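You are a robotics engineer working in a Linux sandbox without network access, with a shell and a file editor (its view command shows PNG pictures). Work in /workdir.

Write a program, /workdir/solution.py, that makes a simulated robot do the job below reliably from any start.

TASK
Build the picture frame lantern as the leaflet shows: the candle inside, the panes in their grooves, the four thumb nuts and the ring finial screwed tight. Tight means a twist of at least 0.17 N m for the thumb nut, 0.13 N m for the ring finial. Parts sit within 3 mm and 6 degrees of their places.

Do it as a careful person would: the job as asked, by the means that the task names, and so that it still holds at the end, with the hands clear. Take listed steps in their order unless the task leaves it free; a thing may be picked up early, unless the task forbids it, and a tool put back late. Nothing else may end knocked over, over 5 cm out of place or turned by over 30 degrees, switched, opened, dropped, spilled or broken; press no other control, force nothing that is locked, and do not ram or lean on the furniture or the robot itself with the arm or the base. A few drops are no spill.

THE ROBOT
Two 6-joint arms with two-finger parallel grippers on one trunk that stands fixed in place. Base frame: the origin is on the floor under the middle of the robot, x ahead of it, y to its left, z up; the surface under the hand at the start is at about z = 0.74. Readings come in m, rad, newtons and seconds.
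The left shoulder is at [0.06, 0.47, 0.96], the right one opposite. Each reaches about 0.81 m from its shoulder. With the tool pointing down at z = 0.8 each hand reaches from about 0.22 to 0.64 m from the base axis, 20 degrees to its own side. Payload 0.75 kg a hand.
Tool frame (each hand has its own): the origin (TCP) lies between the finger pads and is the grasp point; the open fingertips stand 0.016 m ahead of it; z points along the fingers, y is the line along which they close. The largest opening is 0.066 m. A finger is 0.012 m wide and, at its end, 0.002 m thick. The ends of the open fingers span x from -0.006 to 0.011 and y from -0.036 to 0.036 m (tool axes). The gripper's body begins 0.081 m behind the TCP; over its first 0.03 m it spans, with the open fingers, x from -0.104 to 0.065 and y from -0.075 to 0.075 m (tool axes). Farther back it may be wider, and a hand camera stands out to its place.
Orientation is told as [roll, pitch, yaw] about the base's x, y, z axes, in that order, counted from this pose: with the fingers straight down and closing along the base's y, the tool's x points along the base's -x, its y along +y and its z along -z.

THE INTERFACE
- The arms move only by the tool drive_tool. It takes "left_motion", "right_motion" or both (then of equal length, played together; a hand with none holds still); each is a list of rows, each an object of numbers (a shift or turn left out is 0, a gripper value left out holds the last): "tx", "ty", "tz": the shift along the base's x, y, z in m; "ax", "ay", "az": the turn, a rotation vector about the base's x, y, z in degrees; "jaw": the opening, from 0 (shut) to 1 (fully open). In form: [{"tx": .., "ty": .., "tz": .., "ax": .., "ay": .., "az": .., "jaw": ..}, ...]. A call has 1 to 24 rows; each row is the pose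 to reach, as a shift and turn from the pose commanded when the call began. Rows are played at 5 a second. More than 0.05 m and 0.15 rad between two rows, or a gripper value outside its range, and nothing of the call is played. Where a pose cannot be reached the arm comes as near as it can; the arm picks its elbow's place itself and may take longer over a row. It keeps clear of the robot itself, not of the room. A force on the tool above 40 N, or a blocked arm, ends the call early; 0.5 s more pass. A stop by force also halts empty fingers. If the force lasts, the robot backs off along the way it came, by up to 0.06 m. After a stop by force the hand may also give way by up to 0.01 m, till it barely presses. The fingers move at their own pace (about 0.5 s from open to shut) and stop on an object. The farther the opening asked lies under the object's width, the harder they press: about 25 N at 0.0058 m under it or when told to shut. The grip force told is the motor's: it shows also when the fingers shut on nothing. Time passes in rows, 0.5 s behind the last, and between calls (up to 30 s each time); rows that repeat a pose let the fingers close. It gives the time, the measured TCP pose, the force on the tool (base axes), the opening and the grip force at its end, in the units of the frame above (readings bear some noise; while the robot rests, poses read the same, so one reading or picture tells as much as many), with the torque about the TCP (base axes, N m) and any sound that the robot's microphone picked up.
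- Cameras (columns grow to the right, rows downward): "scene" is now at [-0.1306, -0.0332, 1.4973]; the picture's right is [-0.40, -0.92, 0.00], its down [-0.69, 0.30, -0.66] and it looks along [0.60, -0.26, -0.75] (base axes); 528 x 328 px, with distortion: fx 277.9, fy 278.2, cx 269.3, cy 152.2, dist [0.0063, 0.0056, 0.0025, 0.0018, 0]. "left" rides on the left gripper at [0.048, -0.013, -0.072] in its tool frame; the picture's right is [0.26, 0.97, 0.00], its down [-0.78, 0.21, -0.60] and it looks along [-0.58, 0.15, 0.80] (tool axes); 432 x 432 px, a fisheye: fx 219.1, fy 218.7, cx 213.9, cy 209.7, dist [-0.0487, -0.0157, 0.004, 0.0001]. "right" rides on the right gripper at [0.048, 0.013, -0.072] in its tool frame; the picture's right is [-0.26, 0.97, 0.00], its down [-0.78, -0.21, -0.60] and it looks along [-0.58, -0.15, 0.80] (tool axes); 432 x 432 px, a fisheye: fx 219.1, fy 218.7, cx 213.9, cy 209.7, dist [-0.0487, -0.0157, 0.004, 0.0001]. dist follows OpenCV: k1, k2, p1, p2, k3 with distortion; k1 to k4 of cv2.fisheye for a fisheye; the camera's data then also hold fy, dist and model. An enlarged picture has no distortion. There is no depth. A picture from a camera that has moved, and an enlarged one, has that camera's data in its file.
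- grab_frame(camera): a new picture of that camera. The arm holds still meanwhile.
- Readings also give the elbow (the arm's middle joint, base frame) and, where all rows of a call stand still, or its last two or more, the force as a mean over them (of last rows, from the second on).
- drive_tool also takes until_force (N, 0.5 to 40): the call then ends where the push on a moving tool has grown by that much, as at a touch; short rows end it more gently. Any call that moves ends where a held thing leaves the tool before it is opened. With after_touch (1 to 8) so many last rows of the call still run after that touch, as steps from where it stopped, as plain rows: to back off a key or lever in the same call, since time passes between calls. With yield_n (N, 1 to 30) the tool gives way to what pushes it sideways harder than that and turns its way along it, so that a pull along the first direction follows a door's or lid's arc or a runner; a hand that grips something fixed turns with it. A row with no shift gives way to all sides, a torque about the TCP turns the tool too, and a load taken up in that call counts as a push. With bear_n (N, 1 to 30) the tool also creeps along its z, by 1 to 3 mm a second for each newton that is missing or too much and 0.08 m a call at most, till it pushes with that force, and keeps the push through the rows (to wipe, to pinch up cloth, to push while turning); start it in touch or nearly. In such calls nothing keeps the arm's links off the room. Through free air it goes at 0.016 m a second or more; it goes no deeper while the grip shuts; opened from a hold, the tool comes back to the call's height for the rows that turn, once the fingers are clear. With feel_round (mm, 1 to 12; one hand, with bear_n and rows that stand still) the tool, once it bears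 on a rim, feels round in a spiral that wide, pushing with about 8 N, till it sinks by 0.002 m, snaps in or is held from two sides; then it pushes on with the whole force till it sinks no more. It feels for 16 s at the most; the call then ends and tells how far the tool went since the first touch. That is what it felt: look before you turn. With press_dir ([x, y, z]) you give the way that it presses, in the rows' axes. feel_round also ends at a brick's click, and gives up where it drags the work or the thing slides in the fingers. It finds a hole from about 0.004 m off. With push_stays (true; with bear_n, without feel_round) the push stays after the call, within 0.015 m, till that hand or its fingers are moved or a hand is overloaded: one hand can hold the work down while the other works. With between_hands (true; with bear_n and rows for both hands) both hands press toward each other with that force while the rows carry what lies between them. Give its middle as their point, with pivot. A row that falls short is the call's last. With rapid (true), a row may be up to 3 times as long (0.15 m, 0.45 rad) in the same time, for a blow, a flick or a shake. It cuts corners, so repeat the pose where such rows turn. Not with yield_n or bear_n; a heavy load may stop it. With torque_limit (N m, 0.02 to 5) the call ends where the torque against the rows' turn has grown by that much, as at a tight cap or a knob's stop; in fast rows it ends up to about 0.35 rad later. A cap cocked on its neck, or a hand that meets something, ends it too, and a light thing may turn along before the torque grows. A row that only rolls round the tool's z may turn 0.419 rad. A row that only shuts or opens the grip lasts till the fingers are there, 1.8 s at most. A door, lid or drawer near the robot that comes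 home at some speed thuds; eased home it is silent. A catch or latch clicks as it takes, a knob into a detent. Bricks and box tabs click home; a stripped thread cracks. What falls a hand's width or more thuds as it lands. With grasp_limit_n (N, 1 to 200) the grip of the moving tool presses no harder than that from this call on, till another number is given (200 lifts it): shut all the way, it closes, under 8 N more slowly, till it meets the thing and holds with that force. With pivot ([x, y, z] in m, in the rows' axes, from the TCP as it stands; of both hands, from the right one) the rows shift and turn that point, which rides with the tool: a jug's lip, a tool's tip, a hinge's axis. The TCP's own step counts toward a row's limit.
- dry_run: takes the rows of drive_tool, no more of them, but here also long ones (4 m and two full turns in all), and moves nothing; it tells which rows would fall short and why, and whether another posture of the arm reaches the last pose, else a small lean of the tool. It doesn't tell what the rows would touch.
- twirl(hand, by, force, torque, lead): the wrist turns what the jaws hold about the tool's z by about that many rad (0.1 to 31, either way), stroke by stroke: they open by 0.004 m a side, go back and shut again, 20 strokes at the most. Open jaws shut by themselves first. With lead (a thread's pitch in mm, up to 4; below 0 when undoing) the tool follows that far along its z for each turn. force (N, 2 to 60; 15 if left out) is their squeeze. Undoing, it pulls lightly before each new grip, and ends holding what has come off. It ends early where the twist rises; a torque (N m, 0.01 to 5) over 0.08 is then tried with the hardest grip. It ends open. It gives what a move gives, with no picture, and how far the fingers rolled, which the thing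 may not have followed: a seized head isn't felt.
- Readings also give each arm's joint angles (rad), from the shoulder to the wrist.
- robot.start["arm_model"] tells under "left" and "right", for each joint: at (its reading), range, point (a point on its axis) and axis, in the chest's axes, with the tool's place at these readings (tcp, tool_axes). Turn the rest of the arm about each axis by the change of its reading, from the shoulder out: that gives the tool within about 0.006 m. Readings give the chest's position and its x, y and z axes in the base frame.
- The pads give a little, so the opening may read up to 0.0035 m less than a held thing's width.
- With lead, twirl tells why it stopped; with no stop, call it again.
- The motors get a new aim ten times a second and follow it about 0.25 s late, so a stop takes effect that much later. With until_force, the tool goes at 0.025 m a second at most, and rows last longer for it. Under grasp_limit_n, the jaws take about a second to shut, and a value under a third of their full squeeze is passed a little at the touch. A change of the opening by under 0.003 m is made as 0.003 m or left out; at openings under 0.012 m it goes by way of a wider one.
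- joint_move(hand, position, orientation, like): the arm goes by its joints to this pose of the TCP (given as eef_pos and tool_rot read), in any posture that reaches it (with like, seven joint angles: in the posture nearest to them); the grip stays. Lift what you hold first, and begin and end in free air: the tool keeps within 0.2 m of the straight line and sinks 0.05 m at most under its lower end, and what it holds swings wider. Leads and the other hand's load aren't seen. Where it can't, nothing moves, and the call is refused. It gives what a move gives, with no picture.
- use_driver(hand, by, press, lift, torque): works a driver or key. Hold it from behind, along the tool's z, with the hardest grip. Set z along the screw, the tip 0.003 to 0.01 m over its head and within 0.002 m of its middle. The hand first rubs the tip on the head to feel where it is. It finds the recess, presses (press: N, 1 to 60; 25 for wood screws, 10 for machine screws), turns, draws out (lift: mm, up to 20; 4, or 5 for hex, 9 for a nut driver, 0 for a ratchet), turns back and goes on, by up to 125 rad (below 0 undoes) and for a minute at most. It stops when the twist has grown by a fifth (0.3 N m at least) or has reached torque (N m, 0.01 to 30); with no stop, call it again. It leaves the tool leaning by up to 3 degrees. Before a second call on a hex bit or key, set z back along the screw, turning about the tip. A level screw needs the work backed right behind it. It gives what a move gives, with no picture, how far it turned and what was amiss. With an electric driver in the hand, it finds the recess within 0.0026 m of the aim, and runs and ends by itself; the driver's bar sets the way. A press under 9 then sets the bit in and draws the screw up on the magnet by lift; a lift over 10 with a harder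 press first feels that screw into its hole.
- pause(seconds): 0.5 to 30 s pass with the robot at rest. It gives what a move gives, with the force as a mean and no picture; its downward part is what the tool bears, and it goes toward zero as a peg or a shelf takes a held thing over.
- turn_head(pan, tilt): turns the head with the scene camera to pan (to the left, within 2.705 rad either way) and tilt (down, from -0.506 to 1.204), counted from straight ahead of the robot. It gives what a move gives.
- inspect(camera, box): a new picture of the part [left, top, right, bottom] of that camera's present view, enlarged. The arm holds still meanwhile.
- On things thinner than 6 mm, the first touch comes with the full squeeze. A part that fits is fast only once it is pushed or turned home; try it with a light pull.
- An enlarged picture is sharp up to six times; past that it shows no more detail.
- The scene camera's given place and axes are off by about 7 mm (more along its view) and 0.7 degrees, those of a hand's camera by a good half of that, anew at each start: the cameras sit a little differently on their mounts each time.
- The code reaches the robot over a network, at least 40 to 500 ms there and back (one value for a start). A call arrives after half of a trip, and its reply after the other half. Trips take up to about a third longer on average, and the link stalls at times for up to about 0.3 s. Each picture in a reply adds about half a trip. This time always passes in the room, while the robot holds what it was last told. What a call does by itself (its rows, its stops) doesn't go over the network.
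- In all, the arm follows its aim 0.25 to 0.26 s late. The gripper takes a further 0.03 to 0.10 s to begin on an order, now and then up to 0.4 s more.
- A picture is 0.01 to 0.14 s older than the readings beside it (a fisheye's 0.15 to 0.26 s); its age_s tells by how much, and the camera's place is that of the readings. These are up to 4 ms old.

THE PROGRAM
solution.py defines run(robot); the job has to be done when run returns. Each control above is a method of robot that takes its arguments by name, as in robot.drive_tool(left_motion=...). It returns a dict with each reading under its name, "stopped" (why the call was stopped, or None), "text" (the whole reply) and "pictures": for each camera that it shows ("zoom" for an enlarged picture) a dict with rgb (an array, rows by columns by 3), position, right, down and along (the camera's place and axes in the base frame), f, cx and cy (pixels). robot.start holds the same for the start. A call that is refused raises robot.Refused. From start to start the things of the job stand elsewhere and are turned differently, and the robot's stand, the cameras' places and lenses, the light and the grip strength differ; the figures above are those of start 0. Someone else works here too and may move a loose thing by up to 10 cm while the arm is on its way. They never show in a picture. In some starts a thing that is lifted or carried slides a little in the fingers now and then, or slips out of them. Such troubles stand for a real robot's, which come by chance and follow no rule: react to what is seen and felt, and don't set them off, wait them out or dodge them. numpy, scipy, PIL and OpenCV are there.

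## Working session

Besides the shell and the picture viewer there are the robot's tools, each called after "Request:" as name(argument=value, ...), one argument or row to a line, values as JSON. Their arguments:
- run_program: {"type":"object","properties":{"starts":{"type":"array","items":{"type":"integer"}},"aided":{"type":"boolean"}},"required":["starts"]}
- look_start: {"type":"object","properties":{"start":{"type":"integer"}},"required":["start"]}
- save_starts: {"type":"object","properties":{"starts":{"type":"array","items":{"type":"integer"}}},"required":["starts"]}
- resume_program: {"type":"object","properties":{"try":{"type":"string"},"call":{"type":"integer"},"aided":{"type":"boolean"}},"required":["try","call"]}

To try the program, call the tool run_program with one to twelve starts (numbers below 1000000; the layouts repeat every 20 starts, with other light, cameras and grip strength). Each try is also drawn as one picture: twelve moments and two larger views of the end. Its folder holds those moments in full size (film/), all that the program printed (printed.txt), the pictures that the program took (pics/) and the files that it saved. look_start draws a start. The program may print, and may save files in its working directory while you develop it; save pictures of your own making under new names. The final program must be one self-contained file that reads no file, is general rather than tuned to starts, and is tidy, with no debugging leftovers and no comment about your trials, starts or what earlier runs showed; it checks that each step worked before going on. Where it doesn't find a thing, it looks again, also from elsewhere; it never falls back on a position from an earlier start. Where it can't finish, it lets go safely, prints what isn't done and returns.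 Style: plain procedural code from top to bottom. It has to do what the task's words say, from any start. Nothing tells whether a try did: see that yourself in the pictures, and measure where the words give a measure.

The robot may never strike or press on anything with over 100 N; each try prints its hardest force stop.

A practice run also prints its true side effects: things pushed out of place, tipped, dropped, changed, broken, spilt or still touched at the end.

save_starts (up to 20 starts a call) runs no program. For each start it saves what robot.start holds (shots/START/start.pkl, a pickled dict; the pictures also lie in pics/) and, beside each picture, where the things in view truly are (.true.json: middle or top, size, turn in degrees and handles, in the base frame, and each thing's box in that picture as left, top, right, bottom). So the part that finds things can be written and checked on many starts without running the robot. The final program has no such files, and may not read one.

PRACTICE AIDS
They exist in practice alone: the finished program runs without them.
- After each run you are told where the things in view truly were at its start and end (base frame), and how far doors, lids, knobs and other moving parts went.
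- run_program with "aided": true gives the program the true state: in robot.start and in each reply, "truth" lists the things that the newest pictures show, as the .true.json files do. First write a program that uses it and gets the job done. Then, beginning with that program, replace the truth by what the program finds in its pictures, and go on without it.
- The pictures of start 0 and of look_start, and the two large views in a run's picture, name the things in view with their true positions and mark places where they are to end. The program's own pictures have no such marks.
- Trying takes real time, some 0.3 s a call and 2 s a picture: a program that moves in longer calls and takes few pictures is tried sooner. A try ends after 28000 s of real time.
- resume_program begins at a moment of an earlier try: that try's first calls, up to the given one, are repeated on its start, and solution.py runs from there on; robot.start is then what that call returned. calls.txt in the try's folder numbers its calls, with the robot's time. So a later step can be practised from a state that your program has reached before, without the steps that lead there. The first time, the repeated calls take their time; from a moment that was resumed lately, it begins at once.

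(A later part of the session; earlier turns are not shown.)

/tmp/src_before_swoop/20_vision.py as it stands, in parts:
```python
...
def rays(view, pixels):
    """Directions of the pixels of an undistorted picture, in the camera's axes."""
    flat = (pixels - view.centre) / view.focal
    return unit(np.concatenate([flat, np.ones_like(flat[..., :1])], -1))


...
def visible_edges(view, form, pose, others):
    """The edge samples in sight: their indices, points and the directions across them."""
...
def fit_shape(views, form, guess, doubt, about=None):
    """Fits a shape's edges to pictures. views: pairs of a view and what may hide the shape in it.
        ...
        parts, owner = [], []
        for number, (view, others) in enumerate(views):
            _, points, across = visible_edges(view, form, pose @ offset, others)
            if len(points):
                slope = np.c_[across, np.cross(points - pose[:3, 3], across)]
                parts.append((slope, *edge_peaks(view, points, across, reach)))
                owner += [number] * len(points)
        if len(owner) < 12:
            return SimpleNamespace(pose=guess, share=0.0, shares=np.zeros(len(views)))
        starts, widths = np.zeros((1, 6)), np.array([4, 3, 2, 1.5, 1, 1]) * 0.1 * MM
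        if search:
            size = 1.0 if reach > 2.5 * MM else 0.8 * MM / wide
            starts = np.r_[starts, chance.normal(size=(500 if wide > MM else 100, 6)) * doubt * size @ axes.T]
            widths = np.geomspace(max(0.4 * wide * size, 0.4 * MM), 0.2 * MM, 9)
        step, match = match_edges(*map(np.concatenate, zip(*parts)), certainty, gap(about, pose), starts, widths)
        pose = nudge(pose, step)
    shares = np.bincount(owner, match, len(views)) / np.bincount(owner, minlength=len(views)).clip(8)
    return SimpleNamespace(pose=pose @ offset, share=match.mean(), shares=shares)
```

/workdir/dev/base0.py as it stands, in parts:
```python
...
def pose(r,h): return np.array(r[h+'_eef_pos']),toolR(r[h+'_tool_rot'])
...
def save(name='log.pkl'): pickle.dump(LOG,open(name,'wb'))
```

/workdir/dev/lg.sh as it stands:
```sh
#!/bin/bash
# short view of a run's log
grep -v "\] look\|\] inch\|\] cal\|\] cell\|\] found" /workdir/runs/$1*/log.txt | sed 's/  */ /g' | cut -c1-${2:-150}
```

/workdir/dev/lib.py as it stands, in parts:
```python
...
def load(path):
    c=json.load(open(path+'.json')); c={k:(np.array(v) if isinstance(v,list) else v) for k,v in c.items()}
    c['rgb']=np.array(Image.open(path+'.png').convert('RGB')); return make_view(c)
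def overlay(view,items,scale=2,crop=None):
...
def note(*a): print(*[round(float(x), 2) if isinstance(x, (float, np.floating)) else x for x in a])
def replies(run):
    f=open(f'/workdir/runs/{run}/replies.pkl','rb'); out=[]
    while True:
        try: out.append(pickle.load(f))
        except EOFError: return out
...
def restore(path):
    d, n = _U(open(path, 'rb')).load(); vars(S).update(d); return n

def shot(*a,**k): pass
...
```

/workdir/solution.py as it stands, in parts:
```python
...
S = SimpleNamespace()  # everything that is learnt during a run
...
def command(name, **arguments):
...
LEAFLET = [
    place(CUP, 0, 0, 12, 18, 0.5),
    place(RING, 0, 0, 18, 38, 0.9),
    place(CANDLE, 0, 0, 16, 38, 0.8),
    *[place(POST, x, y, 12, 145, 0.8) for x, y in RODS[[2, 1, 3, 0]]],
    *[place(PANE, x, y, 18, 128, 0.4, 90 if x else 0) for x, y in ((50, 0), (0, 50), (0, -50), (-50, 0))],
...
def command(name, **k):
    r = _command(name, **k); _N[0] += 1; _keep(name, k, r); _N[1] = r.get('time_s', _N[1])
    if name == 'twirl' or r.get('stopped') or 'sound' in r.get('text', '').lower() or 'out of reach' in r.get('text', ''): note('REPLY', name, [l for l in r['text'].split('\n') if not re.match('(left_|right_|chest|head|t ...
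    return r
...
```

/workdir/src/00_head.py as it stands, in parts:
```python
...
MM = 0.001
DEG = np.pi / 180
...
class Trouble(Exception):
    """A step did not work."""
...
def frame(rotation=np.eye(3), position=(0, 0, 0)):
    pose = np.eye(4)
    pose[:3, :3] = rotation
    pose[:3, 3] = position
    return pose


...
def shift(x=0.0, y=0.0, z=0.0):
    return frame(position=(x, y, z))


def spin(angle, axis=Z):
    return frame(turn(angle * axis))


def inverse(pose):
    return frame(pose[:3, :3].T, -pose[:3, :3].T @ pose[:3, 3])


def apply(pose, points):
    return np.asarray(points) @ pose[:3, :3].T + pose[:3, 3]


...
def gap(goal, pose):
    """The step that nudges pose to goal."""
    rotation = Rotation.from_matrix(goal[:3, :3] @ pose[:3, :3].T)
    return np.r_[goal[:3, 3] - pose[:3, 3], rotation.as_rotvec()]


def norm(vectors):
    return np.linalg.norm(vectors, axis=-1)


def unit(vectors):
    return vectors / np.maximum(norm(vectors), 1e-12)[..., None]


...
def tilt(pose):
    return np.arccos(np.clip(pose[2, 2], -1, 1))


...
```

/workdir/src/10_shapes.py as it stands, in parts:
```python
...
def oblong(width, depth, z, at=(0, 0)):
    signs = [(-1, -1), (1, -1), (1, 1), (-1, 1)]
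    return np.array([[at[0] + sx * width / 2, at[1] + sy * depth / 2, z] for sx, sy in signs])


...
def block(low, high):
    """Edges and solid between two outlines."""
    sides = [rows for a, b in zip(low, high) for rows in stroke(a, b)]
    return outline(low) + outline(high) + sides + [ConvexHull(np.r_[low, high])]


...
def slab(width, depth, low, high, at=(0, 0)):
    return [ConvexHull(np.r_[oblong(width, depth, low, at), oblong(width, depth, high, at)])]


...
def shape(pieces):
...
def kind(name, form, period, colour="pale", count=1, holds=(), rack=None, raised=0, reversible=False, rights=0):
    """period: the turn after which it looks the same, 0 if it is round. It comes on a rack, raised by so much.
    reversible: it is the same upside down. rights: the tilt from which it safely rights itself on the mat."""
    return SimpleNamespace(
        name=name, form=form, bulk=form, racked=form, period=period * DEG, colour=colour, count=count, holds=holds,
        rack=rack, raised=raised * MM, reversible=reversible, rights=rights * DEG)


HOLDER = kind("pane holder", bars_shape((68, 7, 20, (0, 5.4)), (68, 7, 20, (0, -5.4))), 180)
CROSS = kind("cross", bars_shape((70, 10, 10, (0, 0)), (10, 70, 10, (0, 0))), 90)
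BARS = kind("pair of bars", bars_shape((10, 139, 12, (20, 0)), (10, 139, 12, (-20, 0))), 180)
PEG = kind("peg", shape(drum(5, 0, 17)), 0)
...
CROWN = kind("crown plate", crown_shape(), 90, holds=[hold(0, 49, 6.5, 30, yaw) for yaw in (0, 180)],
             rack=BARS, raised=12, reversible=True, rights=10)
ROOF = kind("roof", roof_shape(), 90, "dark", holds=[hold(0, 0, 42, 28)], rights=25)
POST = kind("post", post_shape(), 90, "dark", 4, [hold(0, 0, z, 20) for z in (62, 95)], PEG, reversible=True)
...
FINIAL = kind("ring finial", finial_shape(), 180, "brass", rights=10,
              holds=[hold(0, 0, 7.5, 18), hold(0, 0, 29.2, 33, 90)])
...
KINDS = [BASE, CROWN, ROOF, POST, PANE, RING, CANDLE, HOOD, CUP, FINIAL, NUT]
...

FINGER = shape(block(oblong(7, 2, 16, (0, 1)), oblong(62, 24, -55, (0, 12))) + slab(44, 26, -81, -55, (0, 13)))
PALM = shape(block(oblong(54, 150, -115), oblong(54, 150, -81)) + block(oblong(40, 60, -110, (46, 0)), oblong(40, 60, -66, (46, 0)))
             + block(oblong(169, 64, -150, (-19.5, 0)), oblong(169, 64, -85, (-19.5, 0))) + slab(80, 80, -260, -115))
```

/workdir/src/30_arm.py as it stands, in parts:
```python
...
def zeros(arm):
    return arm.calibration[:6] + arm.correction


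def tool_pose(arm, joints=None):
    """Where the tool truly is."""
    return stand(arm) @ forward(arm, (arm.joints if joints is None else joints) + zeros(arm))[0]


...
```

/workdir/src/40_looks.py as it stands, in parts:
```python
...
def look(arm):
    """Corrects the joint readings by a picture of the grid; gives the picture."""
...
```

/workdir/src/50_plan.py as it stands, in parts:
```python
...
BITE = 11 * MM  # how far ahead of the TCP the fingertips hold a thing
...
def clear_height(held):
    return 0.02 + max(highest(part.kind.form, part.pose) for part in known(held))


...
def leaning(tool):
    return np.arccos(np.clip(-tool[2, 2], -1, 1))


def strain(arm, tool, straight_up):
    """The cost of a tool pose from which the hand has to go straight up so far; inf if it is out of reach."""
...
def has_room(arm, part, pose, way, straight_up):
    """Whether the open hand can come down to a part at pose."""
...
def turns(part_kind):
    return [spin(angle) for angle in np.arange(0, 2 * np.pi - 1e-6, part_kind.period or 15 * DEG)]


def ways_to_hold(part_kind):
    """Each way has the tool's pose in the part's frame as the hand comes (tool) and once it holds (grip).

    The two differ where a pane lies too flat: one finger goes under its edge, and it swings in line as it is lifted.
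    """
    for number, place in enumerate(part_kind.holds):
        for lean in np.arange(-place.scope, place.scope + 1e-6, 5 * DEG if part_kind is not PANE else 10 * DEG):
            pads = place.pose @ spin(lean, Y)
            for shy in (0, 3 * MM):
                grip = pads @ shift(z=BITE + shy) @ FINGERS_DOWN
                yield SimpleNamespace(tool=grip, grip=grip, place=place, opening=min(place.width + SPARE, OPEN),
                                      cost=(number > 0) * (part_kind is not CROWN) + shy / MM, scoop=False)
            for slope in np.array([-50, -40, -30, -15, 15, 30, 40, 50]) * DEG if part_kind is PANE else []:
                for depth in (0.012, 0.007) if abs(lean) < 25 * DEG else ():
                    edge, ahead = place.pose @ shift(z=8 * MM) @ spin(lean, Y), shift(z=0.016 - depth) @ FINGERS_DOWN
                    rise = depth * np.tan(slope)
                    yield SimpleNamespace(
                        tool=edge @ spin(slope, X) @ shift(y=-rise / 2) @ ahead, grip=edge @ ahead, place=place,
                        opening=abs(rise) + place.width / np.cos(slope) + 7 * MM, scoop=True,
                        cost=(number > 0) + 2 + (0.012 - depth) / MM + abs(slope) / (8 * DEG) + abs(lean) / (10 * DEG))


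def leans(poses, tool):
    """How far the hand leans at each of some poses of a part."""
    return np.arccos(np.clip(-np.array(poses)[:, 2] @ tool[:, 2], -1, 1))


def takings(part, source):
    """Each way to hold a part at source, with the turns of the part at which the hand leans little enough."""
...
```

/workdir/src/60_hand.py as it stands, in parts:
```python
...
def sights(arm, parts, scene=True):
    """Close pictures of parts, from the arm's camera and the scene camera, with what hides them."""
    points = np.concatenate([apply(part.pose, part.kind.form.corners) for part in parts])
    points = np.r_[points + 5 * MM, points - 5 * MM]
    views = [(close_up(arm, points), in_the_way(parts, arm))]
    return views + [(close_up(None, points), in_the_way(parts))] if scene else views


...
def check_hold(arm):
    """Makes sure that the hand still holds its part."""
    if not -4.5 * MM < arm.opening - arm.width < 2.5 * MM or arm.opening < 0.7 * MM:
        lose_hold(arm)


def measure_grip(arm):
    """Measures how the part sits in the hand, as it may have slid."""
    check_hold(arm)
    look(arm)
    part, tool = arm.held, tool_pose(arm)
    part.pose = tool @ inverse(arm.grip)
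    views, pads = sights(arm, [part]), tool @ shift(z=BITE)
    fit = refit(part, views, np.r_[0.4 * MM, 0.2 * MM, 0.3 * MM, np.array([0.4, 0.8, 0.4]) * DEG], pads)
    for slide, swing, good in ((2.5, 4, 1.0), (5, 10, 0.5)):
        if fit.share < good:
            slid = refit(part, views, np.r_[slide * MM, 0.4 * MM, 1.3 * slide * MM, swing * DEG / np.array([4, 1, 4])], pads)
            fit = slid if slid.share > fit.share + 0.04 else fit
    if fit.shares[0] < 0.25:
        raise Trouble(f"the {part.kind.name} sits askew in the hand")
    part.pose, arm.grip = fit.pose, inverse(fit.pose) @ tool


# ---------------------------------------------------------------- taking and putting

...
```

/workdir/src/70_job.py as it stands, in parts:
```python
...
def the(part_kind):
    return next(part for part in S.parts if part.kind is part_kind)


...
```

View /tmp/m.png

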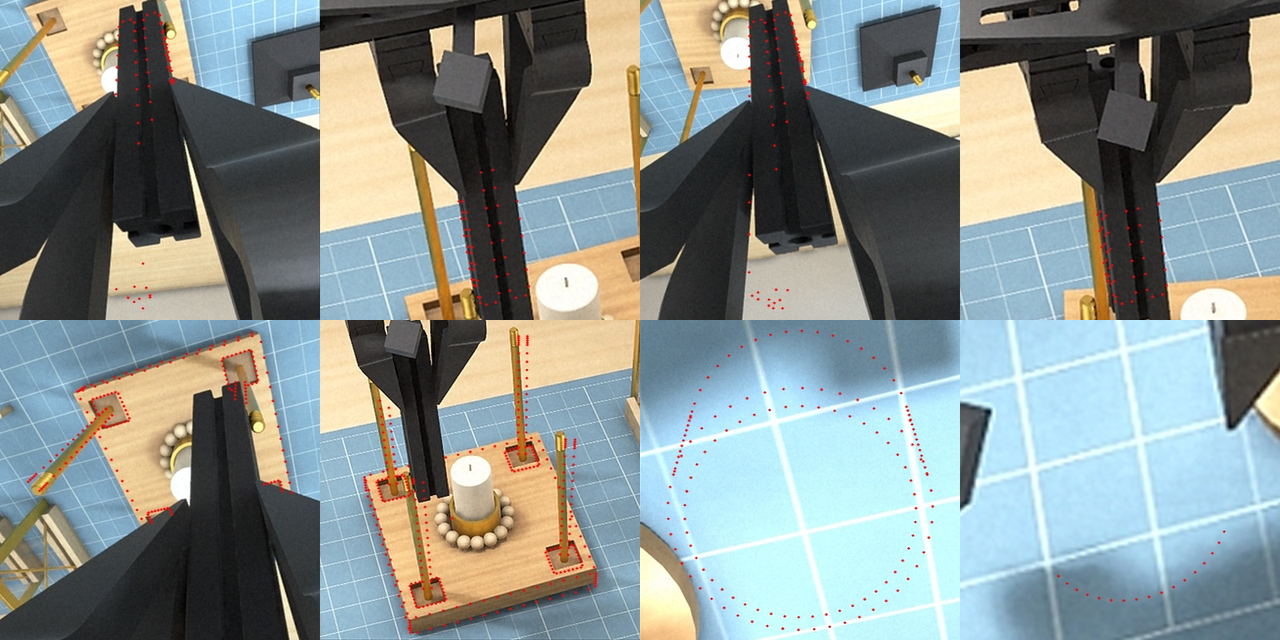

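Request:
save_starts(
  starts=[21,22,24,25,26,27],
)

```text
shots/21: start.pkl, pics/000_scene.true.json, pics/000_right.true.json, pics/000_left.true.json
shots/22: start.pkl, pics/000_scene.true.json, pics/000_right.true.json, pics/000_left.true.json
shots/24: start.pkl, pics/000_scene.true.json, pics/000_right.true.json, pics/000_left.true.json
shots/25: start.pkl, pics/000_scene.true.json, pics/000_right.true.json, pics/000_left.true.json
shots/26: start.pkl, pics/000_scene.true.json, pics/000_right.true.json, pics/000_left.true.json
shots/27: start.pkl, pics/000_scene.true.json, pics/000_right.true.json, pics/000_left.true.json
```

```bash
cd /workdir && cat > dev/rp.py <<'EOF'
"""rp.py RUN N [N..]: replays a run through its own solution.py; saves the state before the calls numbered N+1 in /tmp/cp"""
import sys,os,pickle,cv2,re,glob
run=glob.glob('/workdir/runs/'+sys.argv[1]+'*')[0]; wanted=sorted(map(int,sys.argv[2:])); name=os.path.basename(run)
os.makedirs('/tmp/cp/'+name,exist_ok=True); os.chdir('/tmp/cp/'+name); os.environ['REPLAY']='1'
G={}; exec(compile(open(run+'/solution.py').read(),'solution.py','exec'),G)
class Stop(BaseException): pass
class Robot:
    class Refused(Exception): pass
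    def __init__(s):
        s.f=open(run+'/replies.pkl','rb'); s.n=0
        p=run+'/start.pkl'; s.start=pickle.load(open(p if os.path.exists(p) else '/workdir/shots/%s/start.pkl'%name.split('start')[1],'rb'))
    def __getattr__(s,call):
        def f(**k):
            if s.n in wanted: G['checkpoint']('at')
            if s.n>=wanted[-1]: raise Stop()
            r=pickle.load(s.f); s.n+=1; assert r[0]==call,(s.n,r[0],call)
            d=dict(r[2]); d['pictures']={c:{**p,'rgb':cv2.imdecode(p['rgb'],1)} for c,p in d['pictures'].items()}; return d
        return f
G['shot']=lambda *a,**k:0
try: G['run'](Robot())
except Stop: pass
EOF
cat >> dev/lib.py <<'EOF'
def resume(run,n,path=None):
    """state before call n+1 of a run (made by rp.py), with the following replies fed to command()"""
    run=os.path.basename(glob.glob('/workdir/runs/'+run+'*')[0])
    path=path or (glob.glob(f'/workdir/runs/{run}/cp_{n:04d}_*')+glob.glob(f'/tmp/cp/{run}/cp_{n:04d}_*'))[0]
    restore(path)
    for st,p in zip(LEAFLET,S._steps): st.part=p
    it=iter(replies(run)[n:])
    class R:
        def __getattr__(s,call):
            def f(**k):
                r=next(it); assert r[0]==call,(r[0],call); d=dict(r[2]); d['pictures']={c:{**p,'rgb':cv2.imdecode(p['rgb'],1)} for c,p in d['pictures'].items()}; return d
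            return f
    S.robot=R()
EOF
time python3 dev/rp.py 034_start21 227 242 446; ls /tmp/cp/034_start21; sed -n 226,232p runs/034_start21/calls.txt | cut -c1-120
grep -h "\] fit" runs/034*/log.txt runs/025*/log.txt | sed 's/  */ /g' | python3 -c "
import sys,re
for l in sys.stdin:
    m=re.findall(r'\[([^\]]*)\]',l); v=[float(x) for x in m[-1].split()]
    if max(map(abs,v[3:5]))>35 or abs(v[2])>2: print(l.strip())
"
```

```text
Trying again: the base is not where it was
cp_0120_fetched.pkl
cp_0135_step1.pkl
cp_0145_fetched.pkl
cp_0160_step2.pkl
cp_0201_fetched.pkl
cp_0217_step3.pkl
cp_0226_fetched.pkl
cp_0227_at.pkl
cp_0242_at.pkl
cp_0293_hunt.pkl
cp_0304_fetched.pkl
cp_0323_step4.pkl
cp_0332_fetched.pkl
cp_0351_step5.pkl
cp_0361_fetched.pkl
cp_0380_step6.pkl
cp_0389_fetched.pkl
cp_0424_step7.pkl
cp_0433_fetched.pkl
cp_0446_at.pkl
hunt_0293.pkl
log.txt
sag.pkl
226 384.2 s drive_tool
227 387.4 s drive_tool
228 387.5 s inspect
229 387.7 s inspect
230 387.8 s inspect
231 388.1 s inspect
232 388.3 s inspect
[230 387s] fit post [0.38 0.63] [ -6.26 -0.81 -0.8 -20.15 128.86 -6.33]
[230 387s] fit post [0.45 0.61] [ -7.15 -0.78 -1.27 -14.76 190.3 -5.71]
[245 414s] fit post [0.47 0.64] [ -6.24 -1.08 -0.65 -18.13 100.39 -3.1 ]
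[409 653s] fit post [0.66 0.64] [-0.03 0.4 -2.16 4.15 -1.96 3. ]
[625 1134s] fit thumb nut [0.71] [-0.01 0.34 2.3 0.15 1.36 0. ]
[101 228s] fit candle cup [0.69 0. ] [ -0.08 -0.24 -3.85 -13.93 4.46 -0.01]
[99 230s] fit candle cup [0.68 0.5 ] [-0.01 0.07 -2.41 3.79 1.28 -0.03]
[515 796s] fit thumb nut [0.62 0.62] [ 0.48 0.12 0.12 17.16 -72.65 -0.42]
[309 496s] fit post [0.66 0.81] [ -0.58 0.84 -2.18 12.99 8. -10.63]
[400 618s] fit pane [0.54 0.76] [ 0.59 -0.78 -5.21 -7.37 -3.86 -0.77]
real	1m11.439s
user	1m16.324s
sys	0m0.585s
```

```bash
cd /workdir/dev && cat > t7.py <<'EOF'
from lib import *
resume('034_start21',227); arm=S.builder; look(arm); part=arm.held; tool=tool_pose(arm); part.pose=tool@inverse(arm.grip)
views=sights(arm,[part]); pads=tool@shift(z=BITE); off=inverse(pads)@part.pose
res=[]
for a in np.arange(-20,21,4):
  for z in np.arange(-12,25,4):
    for x in (-4,0,4):
        g=pads@shift(x*MM,0,z*MM)@spin(a*DEG,Y)@off
        if abs(a)<5 and z>8: continue
        f=fit_shape(views,POST.form,g,np.r_[1*MM,0.3*MM,1*MM,np.array([0.4,1,0.4])*DEG],pads)
        res.append((f.share,f.shares,gap(inverse(pads)@f.pose@inverse(off),np.eye(4))*[1e3,1e3,1e3,57.3,57.3,57.3],f.pose))
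res.sort(key=lambda r:-r[0])
for r in res[:12]: print(round(r[0],2),r[1],r[2])
ims=[overlay(v,[(POST.form,res[0][3],o)],1.5) for v,o in views]
sheet=np.zeros((max(i.shape[0] for i in ims),sum(i.shape[1] for i in ims),3),np.uint8); x=0
for i in ims: sheet[:i.shape[0],x:x+i.shape[1]]=i; x+=i.shape[1]
Image.fromarray(sheet).save('/tmp/m.png')
EOF
time python3 t7.py
```

```text
look [ 0.11 -0.71 -0.    0.27  0.61 -0.1 ] 6130 0.14
0.61 [0.6  0.63] [-3.18 -0.49 18.93  0.55 12.53  0.  ]
0.58 [0.57 0.59] [-2.95 -0.33 16.13  0.49 12.79  0.04]
0.58 [0.52 0.64] [-0.84 -0.11 16.92  0.62 11.39  0.1 ]
0.57 [0.54 0.61] [ 0.05 -0.15 20.22  0.89  8.88  0.03]
0.57 [0.48 0.66] [-5.12 -0.51 19.22  0.53 14.91  0.01]
0.54 [0.44 0.65] [-2.29 -0.43 20.22  0.79  9.63 -0.03]
0.54 [0.47 0.61] [ 0.4  -0.05 17.07  0.73  9.13  0.1 ]
0.53 [0.44 0.62] [-3.43 -0.65 23.27  0.61 11.94 -0.  ]
0.53 [0.47 0.59] [-2.88 -0.14 12.53  0.32 13.33  0.01]
0.52 [0.46 0.59] [-1.14  0.02 12.45  0.5  11.67  0.1 ]
0.52 [0.49 0.55] [-0.57 -0.33 23.96  0.64 11.79  0.03]
0.52 [0.48 0.56] [-4.14 -0.17  7.86  0.52 12.26  0.04]
real	0m10.677s
user	0m10.624s
sys	0m0.134s
```

View /tmp/m.png

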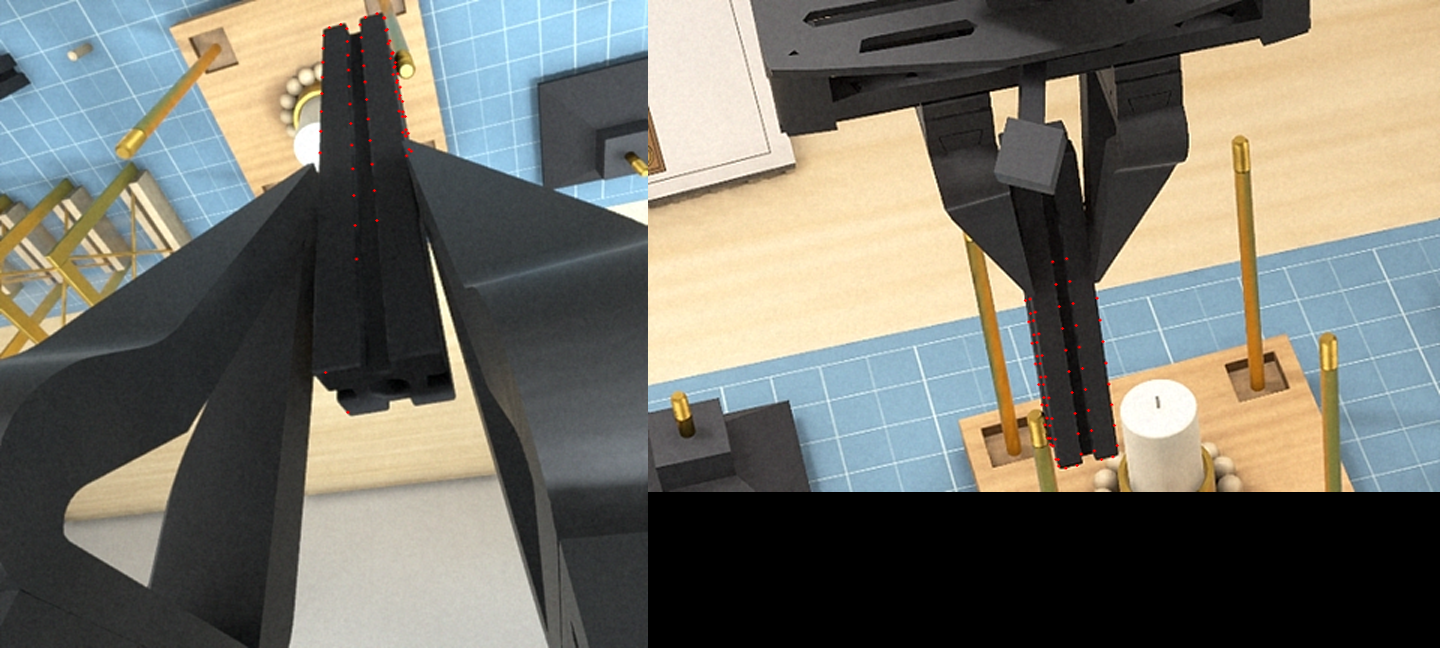

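```bash
cd /workdir/dev && cat > t7.py <<'EOF'
from lib import *
resume('034_start21',227); arm=S.builder; look(arm); part=arm.held; tool=tool_pose(arm); part.pose=tool@inverse(arm.grip)
views=sights(arm,[part]); pads=tool@shift(z=BITE); off=inverse(pads)@part.pose
g=pads@shift(-3.2*MM,-0.5*MM,19*MM)@spin(12.5*DEG,Y)@off
v,o=views[0]
for k,x in enumerate(o):
    print(k,len(visible_edges(v,POST.form,g,[x])[0]),end='; ')
print(arm.opening, apply(inverse(tool),v.pose[:3,3]))
ims=[overlay(v,[(POST.form,g,[]),(FINGER,o[-2][1],[],(0,255,0)),(FINGER,o[-1][1],[],(0,255,255))],2)]
Image.fromarray(ims[0]).save('/tmp/m.png')
EOF
time python3 t7.py
```

```text
look [ 0.11 -0.71 -0.    0.27  0.61 -0.1 ] 6130 0.14
0 146; 1 146; 2 146; 3 146; 4 146; 5 146; 6 146; 7 146; 8 146; 9 146; 10 146; 11 146; 12 146; 13 146; 14 146; 15 146; 16 146; 17 146; 18 146; 19 146; 20 146; 21 146; 22 146; 23 146; 24 146; 25 146; 26 146; 27 146; 28 146; 29 146; 30 146; 31 146; 32 80; 33 137; 0.0189 [ 0.05  0.02 -0.07]
real	0m1.134s
user	0m1.220s
sys	0m0.108s
```

View /tmp/m.png

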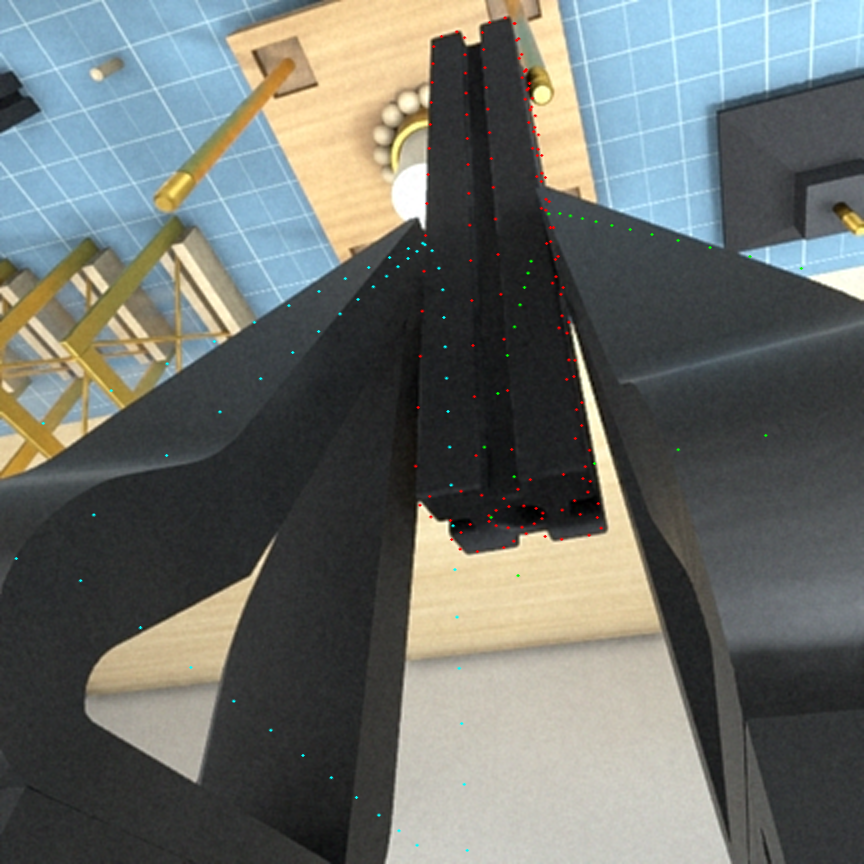

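```bash
cd /workdir/dev && cat >> t7.py <<'EOF'
def back(px,y):
    d=inverse(tool)[:3,:3]@v.pose[:3,:3]@rays(v,np.array(px)/2.0); e=apply(inverse(tool),v.pose[:3,3]); return (e+d*(y-e[1])/d[1])*1000
print(apply(inverse(tool),v.pose[:3,3])*1000)
for px in [(540,187),(555,260),(572,318),(610,440),(660,620),(725,850)]: print('R',px,back(px,0.0098))
for px in [(420,220),(422,320),(417,500),(408,660),(387,860),(345,860),(375,620),(400,360)]: print('L',px,back(px,-0.0098))
EOF
python3 t7.py | tail -15
```

```text
[ 48.93  15.31 -69.3 ]
R (540, 187) [ 4.72  9.8  23.12]
R (555, 260) [-4.78  9.8  15.14]
R (572, 318) [-22.81   9.8   22.17]
R (610, 440) [-107.35    9.8    63.15]
R (660, 620) [-630.18    9.8   252.7 ]
R (725, 850) [ 461.97    9.8  -150.58]
L (420, 220) [ 6.7  -9.8  17.45]
L (422, 320) [-0.09 -9.8  -0.3 ]
L (417, 500) [ -6.78  -9.8  -26.07]
L (408, 660) [ -9.75  -9.8  -42.36]
L (387, 860) [-10.33  -9.8  -56.99]
L (345, 860) [ -2.86  -9.8  -58.4 ]
L (375, 620) [ -1.25  -9.8  -42.51]
L (400, 360) [  3.86  -9.8  -13.21]
```

```bash
cd /workdir/dev && cat > t8.py <<'EOF'
from lib import *
import glob
resume('034_start24',int(glob.glob('/workdir/runs/034_start24/cp_*step18.pkl')[0].split('cp_')[1][:4]))
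step=LEAFLET[-1]; step.support=the(ROOF); part=the(FINIAL); arm=S.builder
print(part.pose, tilt(part.pose)/DEG, tilt(step.support.pose)/DEG)
target=step.support.pose@step.pose
for way,takes in takings(part,part.pose):
    if way.place is FINIAL.holds[0] and leaning(way.grip)<6*DEG:
        print(leaning(way.grip)/DEG, leans([target],way.grip)/DEG,[ (strain(arm,t@way.tool,0.03),has_room(arm,part,t,way,0.03)) for t in takes], [(strain(arm,target@t@way.tool,0.021),has_room(arm,part,target@t,way,0.021)) for t in turns(FINIAL)])
EOF
python3 t8.py; dev=1; ./lg.sh 034_start24 | awk -F'[][ ]' '$2>=895 && $2<=960'
```

```text
[[ 0.   -1.    0.    0.29]
 [ 1.    0.   -0.   -0.1 ]
 [ 0.    0.    1.    0.75]
 [ 0.    0.    0.    1.  ]] 0.02820549468747564 7.203304657419692
5.000000000000138 [8.78] [(np.float64(0.9718471958346406), True), (inf, True)] [(np.float64(0.8920883943651593), True), (np.float64(1.8026409718580865), True)]
5.000000000000138 [8.78] [(np.float64(0.9718471958346406), True), (inf, True)] [(np.float64(0.8920883943651593), True), (np.float64(1.8026409718580865), True)]
0.0 [7.2] [(np.float64(0.47290262344579675), True), (np.float64(0.47521627156863633), True)] [(np.float64(0.7343770738307006), True), (np.float64(1.6487616537301757), True)]
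0.0 [7.2] [(np.float64(0.47290262344579675), True), (np.float64(0.47521627156863633), True)] [(np.float64(0.7343770738307006), True), (np.float64(1.6487616537301757), True)]
4.9999999999998455 [8.74] [(np.float64(0.968326569607789), True), (np.float64(0.9741809613090755), True)] [(np.float64(0.888207010278898), True), (np.float64(1.8064235867786036), True)]
4.9999999999998455 [8.74] [(np.float64(0.968326569607789), True), (np.float64(0.9741809613090755), True)] [(np.float64(0.888207010278898), True), (np.float64(1.8064235867786036), True)]
[895 1671s] seat [0.6 0.64] [ -1.68 -0.99 -0.02 0.1 0.05 -16.47]
[896 1674s] PLAN roof 8.31 -0.06 -2.9 30.0
[902 1688s] fit roof [0.74 0.69] [ 0.62 0.13 0.21 0.26 -2.02 -1.24]
[903 1693s] settle 0 [ 1. 0.86 1.91 1.31 -2.54 1.31] [-1.76 1.76 -6.22 0.36 2.11 1.17]
[904 1695s] settle 1 [-0.81 0.79 -0.77 -2.99 0.01 7.19] [-0.74 2.53 -6.17 0.18 1.32 -2.15]
[905 1697s] closed roof 27.1 33.5
[907 1697s] fit roof [0.76] [-0.69 -0.47 -0.13 -0.93 0.27 -0.37]
[907 1697s] grip [ 2.22 -0.15 0.84 0.84 2.72 -6.01]
[913 1707s] fit roof [0.75 0.6 ] [ 0.21 0.15 -0.07 1.63 -4.06 -1.47]
[913 1707s] fit roof [0.75 0.6 ] [ 0.22 0.16 -0.08 1.56 -4.21 -1.59]
[915 1707s] seat [0.68 0.65] [ 0.14 0.27 0.01 -0.01 0.13 2.31]
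[916 1712s] settle 0 [ 0.17 0.19 -1.68 -2.71 -0.15 -2.46] [ 0.13 0.35 -5.78 -1.68 1.06 0.53]
[917 1715s] dip [ 1.99 0.61 -1.02 -0.41 -12.97 3.14] [-4.5 -4.1 12.7]
[918 1718s] dip [ 1.75 0.33 -1.27 -3.48 -7.29 -0.37] [-3.3 -2.9 10.4]
[922 1719s] fit roof [0.76 0.4 ] [-0.3 0.06 0.04 1.39 6.76 -2.96]
[922 1719s] fit roof [0.75 0.4 ] [-0.33 0.06 0.04 1.44 7.49 -3.21]
[924 1719s] seat [0.59 0.62] [-0.19 0.06 0.02 -0.02 0.11 -3.72]
[925 1724s] settle 0 [ 0.06 -0.53 0.11 2.19 -3.93 -2.95] [ 0.31 -1.8 -2.68 -2.95 -0.03 3.29]
[926 1727s] dip [ 0.13 -0.06 -6.34 1.26 -6.19 1.92] [-1. -1. 3.8]
[929 1727s] fit roof [0.75 0.49] [-0.04 0.03 -0.01 0.31 0.56 -0.17]
[929 1727s] fit roof [0.75 0.49] [-0.05 0.03 -0.01 0.34 0.7 -0.1 ]
[929 1727s] PLACED roof [ 0.34 0.01 0.69 1.01 -5.96 2.53]
[932 1734s] PLAN hood 0.44 0.0 -2.97 0.0
[936 1739s] fit hood [0.73 0.78] [ 0.58 0.11 -0.08 1.34 -4.22 -0. ]
[938 1745s] settle 0 [ 1.41 -0.7 0.06 2.7 1.34 -0.85] [-1.19 -2.33 -3.02 0.84 -3.13 -1.62]
[939 1748s] settle 1 [-0.16 -1.24 -0.59 -7.04 1.68 1.62] [-1.27 -1.04 -4.24 -0.24 1.08 -2.15]
[940 1749s] closed hood 44.5 32.9
[942 1749s] fit hood [0.7] [-0.5 0.89 -0.06 0.2 0.18 -0. ]
[942 1749s] grip [ 0.46 0.02 0.27 3.59 4.9 -2.17]
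[947 1758s] fit hood [0.64 0.49] [ 0.08 -0.02 -0.1 -0.77 2.15 0.01]
[947 1758s] fit hood [0.63 0.49] [ 0.12 -0.03 -0.16 -2.06 2. 0.01]
[949 1758s] seat [0.79 0.75] [ 0.37 0.58 0.5 0.35 -2.44 4.97]
[950 1763s] settle 0 [-0.51 0.83 -1.87 -4.16 1.29 -1.34] [ 0.61 0.66 -8.28 -1.77 6.74 0.74]
[951 1766s] dip [ 0.1 -0.45 -5.71 1.81 -4.1 2.61] [-0.1 0.6 0.8]
[952 1768s] lower -3.0 [-0.24 0.32 0.33 0.83 -3.12 2.27] [ 0.9 -0.6 7.4]
[955 1768s] fit hood [0.68 0.49] [-0.01 -0.02 0.02 -0.24 8.84 0.06]
[955 1768s] fit hood [0.68 0.5 ] [-0.05 -0.03 0.07 -1.15 12.66 0.07]
[955 1768s] PLACED hood [-0.09 0.43 0.37 1.52 5.3 2.01]
```

```bash
cd /workdir && python3 - <<'EOF'
import re
def sub(path,a,b,count=1):
    s=open(path).read(); assert a in s,(path,a); open(path,'w').write(s.replace(a,b,count))
sub('src/00_head.py','''def inverse(pose):
    return frame(pose[:3, :3].T, -pose[:3, :3].T @ pose[:3, 3])
''','''def inverse(pose):
    return np.linalg.inv(pose)
''')
sub('src/10_shapes.py','''FINGER = shape(block(oblong(7, 2, 16, (0, 1)), oblong(62, 24, -55, (0, 12))) + slab(44, 26, -81, -55, (0, 13)))
PALM = shape(block(oblong(54, 150, -115), oblong(54, 150, -81)) + block(oblong(40, 60, -110, (46, 0)), oblong(40, 60, -66, (46, 0)))
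             + block(oblong(169, 64, -150, (-19.5, 0)), oblong(169, 64, -85, (-19.5, 0))) + slab(80, 80, -260, -115))''',
'''FINGER = shape([ConvexHull(np.r_[oblong(9, 2, 16, (0, 1)), oblong(16, 24, -55, (0, 12)), oblong(62, 18, -55, (0, 15))])]
               + slab(44, 20, -81, -55, (0, 16)))
PALM = shape(slab(54, 150, -115, -81) + slab(40, 60, -110, -66, (46, 0)) + slab(169, 64, -150, -85, (-19.5, 0))
             + slab(80, 80, -260, -115))''')
sub('src/20_vision.py','''            return SimpleNamespace(pose=guess, share=0.0, shares=np.zeros(len(views)))''','''            return SimpleNamespace(pose=guess, share=0.0, shares=np.zeros(len(views)), count=0)''')
sub('src/20_vision.py','''share=match.mean(), shares=shares)''','''share=match.mean(), shares=shares, count=len(match))''')
sub('src/50_plan.py','return 0.02 + max(highest','return 0.03 + max(highest')
sub('src/50_plan.py','cost=(number > 0) * (part_kind is not CROWN) + shy / MM','cost=3 * (number > 0) * (part_kind is not CROWN) + shy / MM')
sub('src/50_plan.py','cost=(number > 0) + 2 + (0.012','cost=(number > 0) + 4 + (0.012')
EOF
cat > dev/grips.py <<'EOF'
"""collects the inputs of every in-hand fit of some runs"""
import sys,os,pickle,cv2,glob,numpy as np
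src=open('/workdir/dev/rp.py').read()
for run in sys.argv[1:]:
    sys.argv=['',run,'99999']; E={}
    exec(src[:src.index('try: G[')],E); G=E['G']; out=open(f'/tmp/cp/grips_{run}.pkl','wb')
    def wrap(G=G,out=out):
        sights,mg=G['sights'],G['measure_grip']; on=[0]
        def s(arm,parts,scene=True):
            v=sights(arm,parts,scene)
            if on[0]:
                p=parts[0]; names={id(k.form):k.name for k in G['KINDS']+[G[n] for n in('HOLDER','CROSS','BARS','PEG')]}; names[id(G['FINGER'])]='FINGER'; names[id(G['PALM'])]='PALM'
                pickle.dump((G['_N'][0],p.kind.name,p.pose,G['tool_pose'](arm),G['S'].grid,[({**vars(a),'rgb':a.rgb.astype(np.uint8)},[(names[id(f)],q,m) for f,q,m in o]) for a,o in v]),out)
            return v
        def m(arm):
            on[0]=1
            try: mg(arm)
            finally: on[0]=0
        G['sights'],G['measure_grip']=s,m
    wrap()
    try: G['run'](E['Robot']())
    except (E['Stop'],EOFError): pass
    out.close()
EOF
(python3 dev/grips.py 034_start24 034_start21 >/tmp/g1.txt 2>&1 &  python3 dev/grips.py 034_start25 034_start27 > /tmp/g2.txt 2>&1; wait); ls -la /tmp/cp/*.pkl; tail -3 /tmp/g1.txt /tmp/g2.txt
```

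```text
-rw-r--r-- 1 agent agent 23950334 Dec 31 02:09 /tmp/cp/grips_034_start21.pkl
-rw-r--r-- 1 agent agent 43546073 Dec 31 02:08 /tmp/cp/grips_034_start24.pkl
-rw-r--r-- 1 agent agent 30482245 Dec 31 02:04 /tmp/cp/grips_034_start25.pkl
-rw-r--r-- 1 agent agent 19595726 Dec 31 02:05 /tmp/cp/grips_034_start27.pkltail: option used in invalid context -- 3
```

```bash
cd /workdir && python3 - <<'EOF'
s=open('src/60_hand.py').read()
a=s.index('def measure_grip'); b=s.index('# ---------------------------------------------------------------- taking')
s=s[:a]+'''def fit_in_hand(views, form, pose, pads):
    """Fits a held shape, which may have slid down between the pads and swung about them."""
    fit = fit_shape(views, form, pose, np.r_[0.4 * MM, 0.2 * MM, 0.3 * MM, np.array([0.4, 0.8, 0.4]) * DEG], pads)
    doubt, down = np.r_[2.5 * MM, 0.4 * MM, 3.3 * MM, np.array([1, 4, 1]) * DEG], unit(pads[2, :3] * [-1, 0, -1])
    slides = [pads @ shift(*down * slide * MM) @ spin(swing * DEG, Y) @ inverse(pads)
              for slide in np.arange(0, min(25, 1500 * form.radius), 8) for swing in (0, -10, 10)]
    slid = max((fit_shape(views, form, slide @ pose, doubt, pads) for slide in slides),
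               key=lambda slid: slid.share * min(slid.count / max(fit.count, 30), 1))
    return slid if slid.share * min(slid.count / max(fit.count, 30), 1) > fit.share + 0.04 and fit.count else fit


def measure_grip(arm):
    """Measures how the part sits in the hand."""
    check_hold(arm)
    look(arm)
    part, tool = arm.held, tool_pose(arm)
    for _ in range(3):
        before = part.pose = tool @ inverse(arm.grip)
        views = sights(arm, [part])
        fit = fit_in_hand(views, part.kind.form, before, tool @ shift(z=BITE))
        note("in hand", part.kind.name, fit.shares, fit.count, gap(fit.pose, before) * 1000)
        shot(part.kind.name, views, part.kind.form, fit.pose)
        if fit.count > 30 and fit.share < 0.25:
            raise Trouble(f"the {part.kind.name} sits askew in the hand")
        part.pose, arm.grip = fit.pose, inverse(fit.pose) @ tool
        if norm(gap(fit.pose, before)[:3]) < 4 * MM:
            return


'''+s[b:]
open('src/60_hand.py','w').write(s)
EOF
cd dev; cat > t9.py <<'EOF'
from lib import *
forms={k.name:k.form for k in KINDS+[HOLDER,CROSS,BARS,PEG]}; forms.update(FINGER=FINGER,PALM=PALM)
for run in sys.argv[1:]:
    f=open(f'/tmp/cp/grips_{run}.pkl','rb')
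    while True:
        try: n,name,pose,tool,S.grid,vs=pickle.load(f)
        except EOFError: break
        views=[(SimpleNamespace(**{**v,'rgb':v['rgb'].astype(np.float32)}),[(forms[a],b,c) for a,b,c in o]) for v,o in vs]
        t=time.time(); pads=tool@shift(z=BITE); fit=fit_in_hand(views,forms[name],pose,pads)
        d=gap(inverse(pads)@fit.pose@inverse(pose)@pads,np.eye(4))*[1e3,1e3,1e3,57.3,57.3,57.3]
        if name in('candle cup','candle','thumb nut','hood'): d[5]=0
        if abs(d).max()>0.9 or fit.share<0.5 or fit.count<50: print(run,n,name,fit.shares,fit.count,d,round(time.time()-t,1))
EOF
(python3 t9.py 034_start24 034_start27 > /tmp/g1.txt & python3 t9.py 034_start21 034_start25 > /tmp/g2.txt; wait); cat /tmp/g1.txt /tmp/g2.txt
```

```text
034_start24 278 candle [0.64 0.24] 42 [-0.04 -0.04  0.08 -0.02  0.42  0.  ] 0.5
034_start24 590 thumb nut [0.68 0.58] 44 [-0.1  -0.02  0.14 -0.   -0.13  0.  ] 0.4
034_start24 602 thumb nut [0.7 0.4] 44 [ 0.01  0.01 -0.05  0.02 -0.28  0.  ] 0.5
034_start24 611 thumb nut [0.67 0.42] 44 [ 0.   -0.01 -0.04  0.   -0.23  0.  ] 0.5
034_start27 99 candle cup [0.7 0.5] 123 [-0.03  0.01  2.42 -0.16  0.14  0.  ] 0.8
034_start27 215 candle [0.66 0.24] 43 [ 0.01 -0.05  0.01 -0.07  0.3   0.  ] 0.7
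034_start27 265 post [0.64 0.74] 153 [-0.11 -0.02  0.02 -0.19 -1.01 -0.07] 1.1
034_start21 214 candle [0.63 0.24] 41 [ 0.01 -0.   -0.02  0.07 -0.07  0.  ] 0.5
034_start21 230 post [0.61 0.66] 168 [-1.86 -0.22 17.86  0.77 11.41 -0.04] 1.0
034_start21 245 post [0.65 0.72] 157 [ 1.18 -0.76 15.22  0.62  9.19  0.18] 1.0
034_start21 267 post [0.64 0.7 ] 78 [ 1.5  -0.63 14.22 -0.33  3.31 -0.46] 0.6
034_start21 336 post [0.59 0.84] 146 [ 0.13  0.05  0.13  0.2  -1.05 -0.02] 1.0
034_start21 409 post [0.63 0.64] 164 [ 0.17  0.13  1.89 -0.26  0.03 -0.27] 1.4
034_start21 449 pane [0. 0.] 0 [ 0. -0. -0. -0.  0.  0.] 0.1
034_start25 101 candle cup [0.69 0.  ] 122 [ 0.   -0.    3.86  0.78  0.27  0.  ] 1.0
034_start25 145 beaded ring [0.56 0.53] 172 [-0.66  0.04  0.44  0.06  0.23  4.18] 1.9
034_start25 210 candle [0.59 0.24] 41 [ 0.01 -0.03 -0.01  0.06 -0.1   0.  ] 0.7
034_start25 238 post [0.43 0.65] 95 [ 0.    0.06  0.1   0.03  0.31 -0.1 ] 0.7
034_start25 520 thumb nut [0.63 0.5 ] 45 [-0.03 -0.02  0.03 -0.02 -0.08  0.  ] 0.6
```

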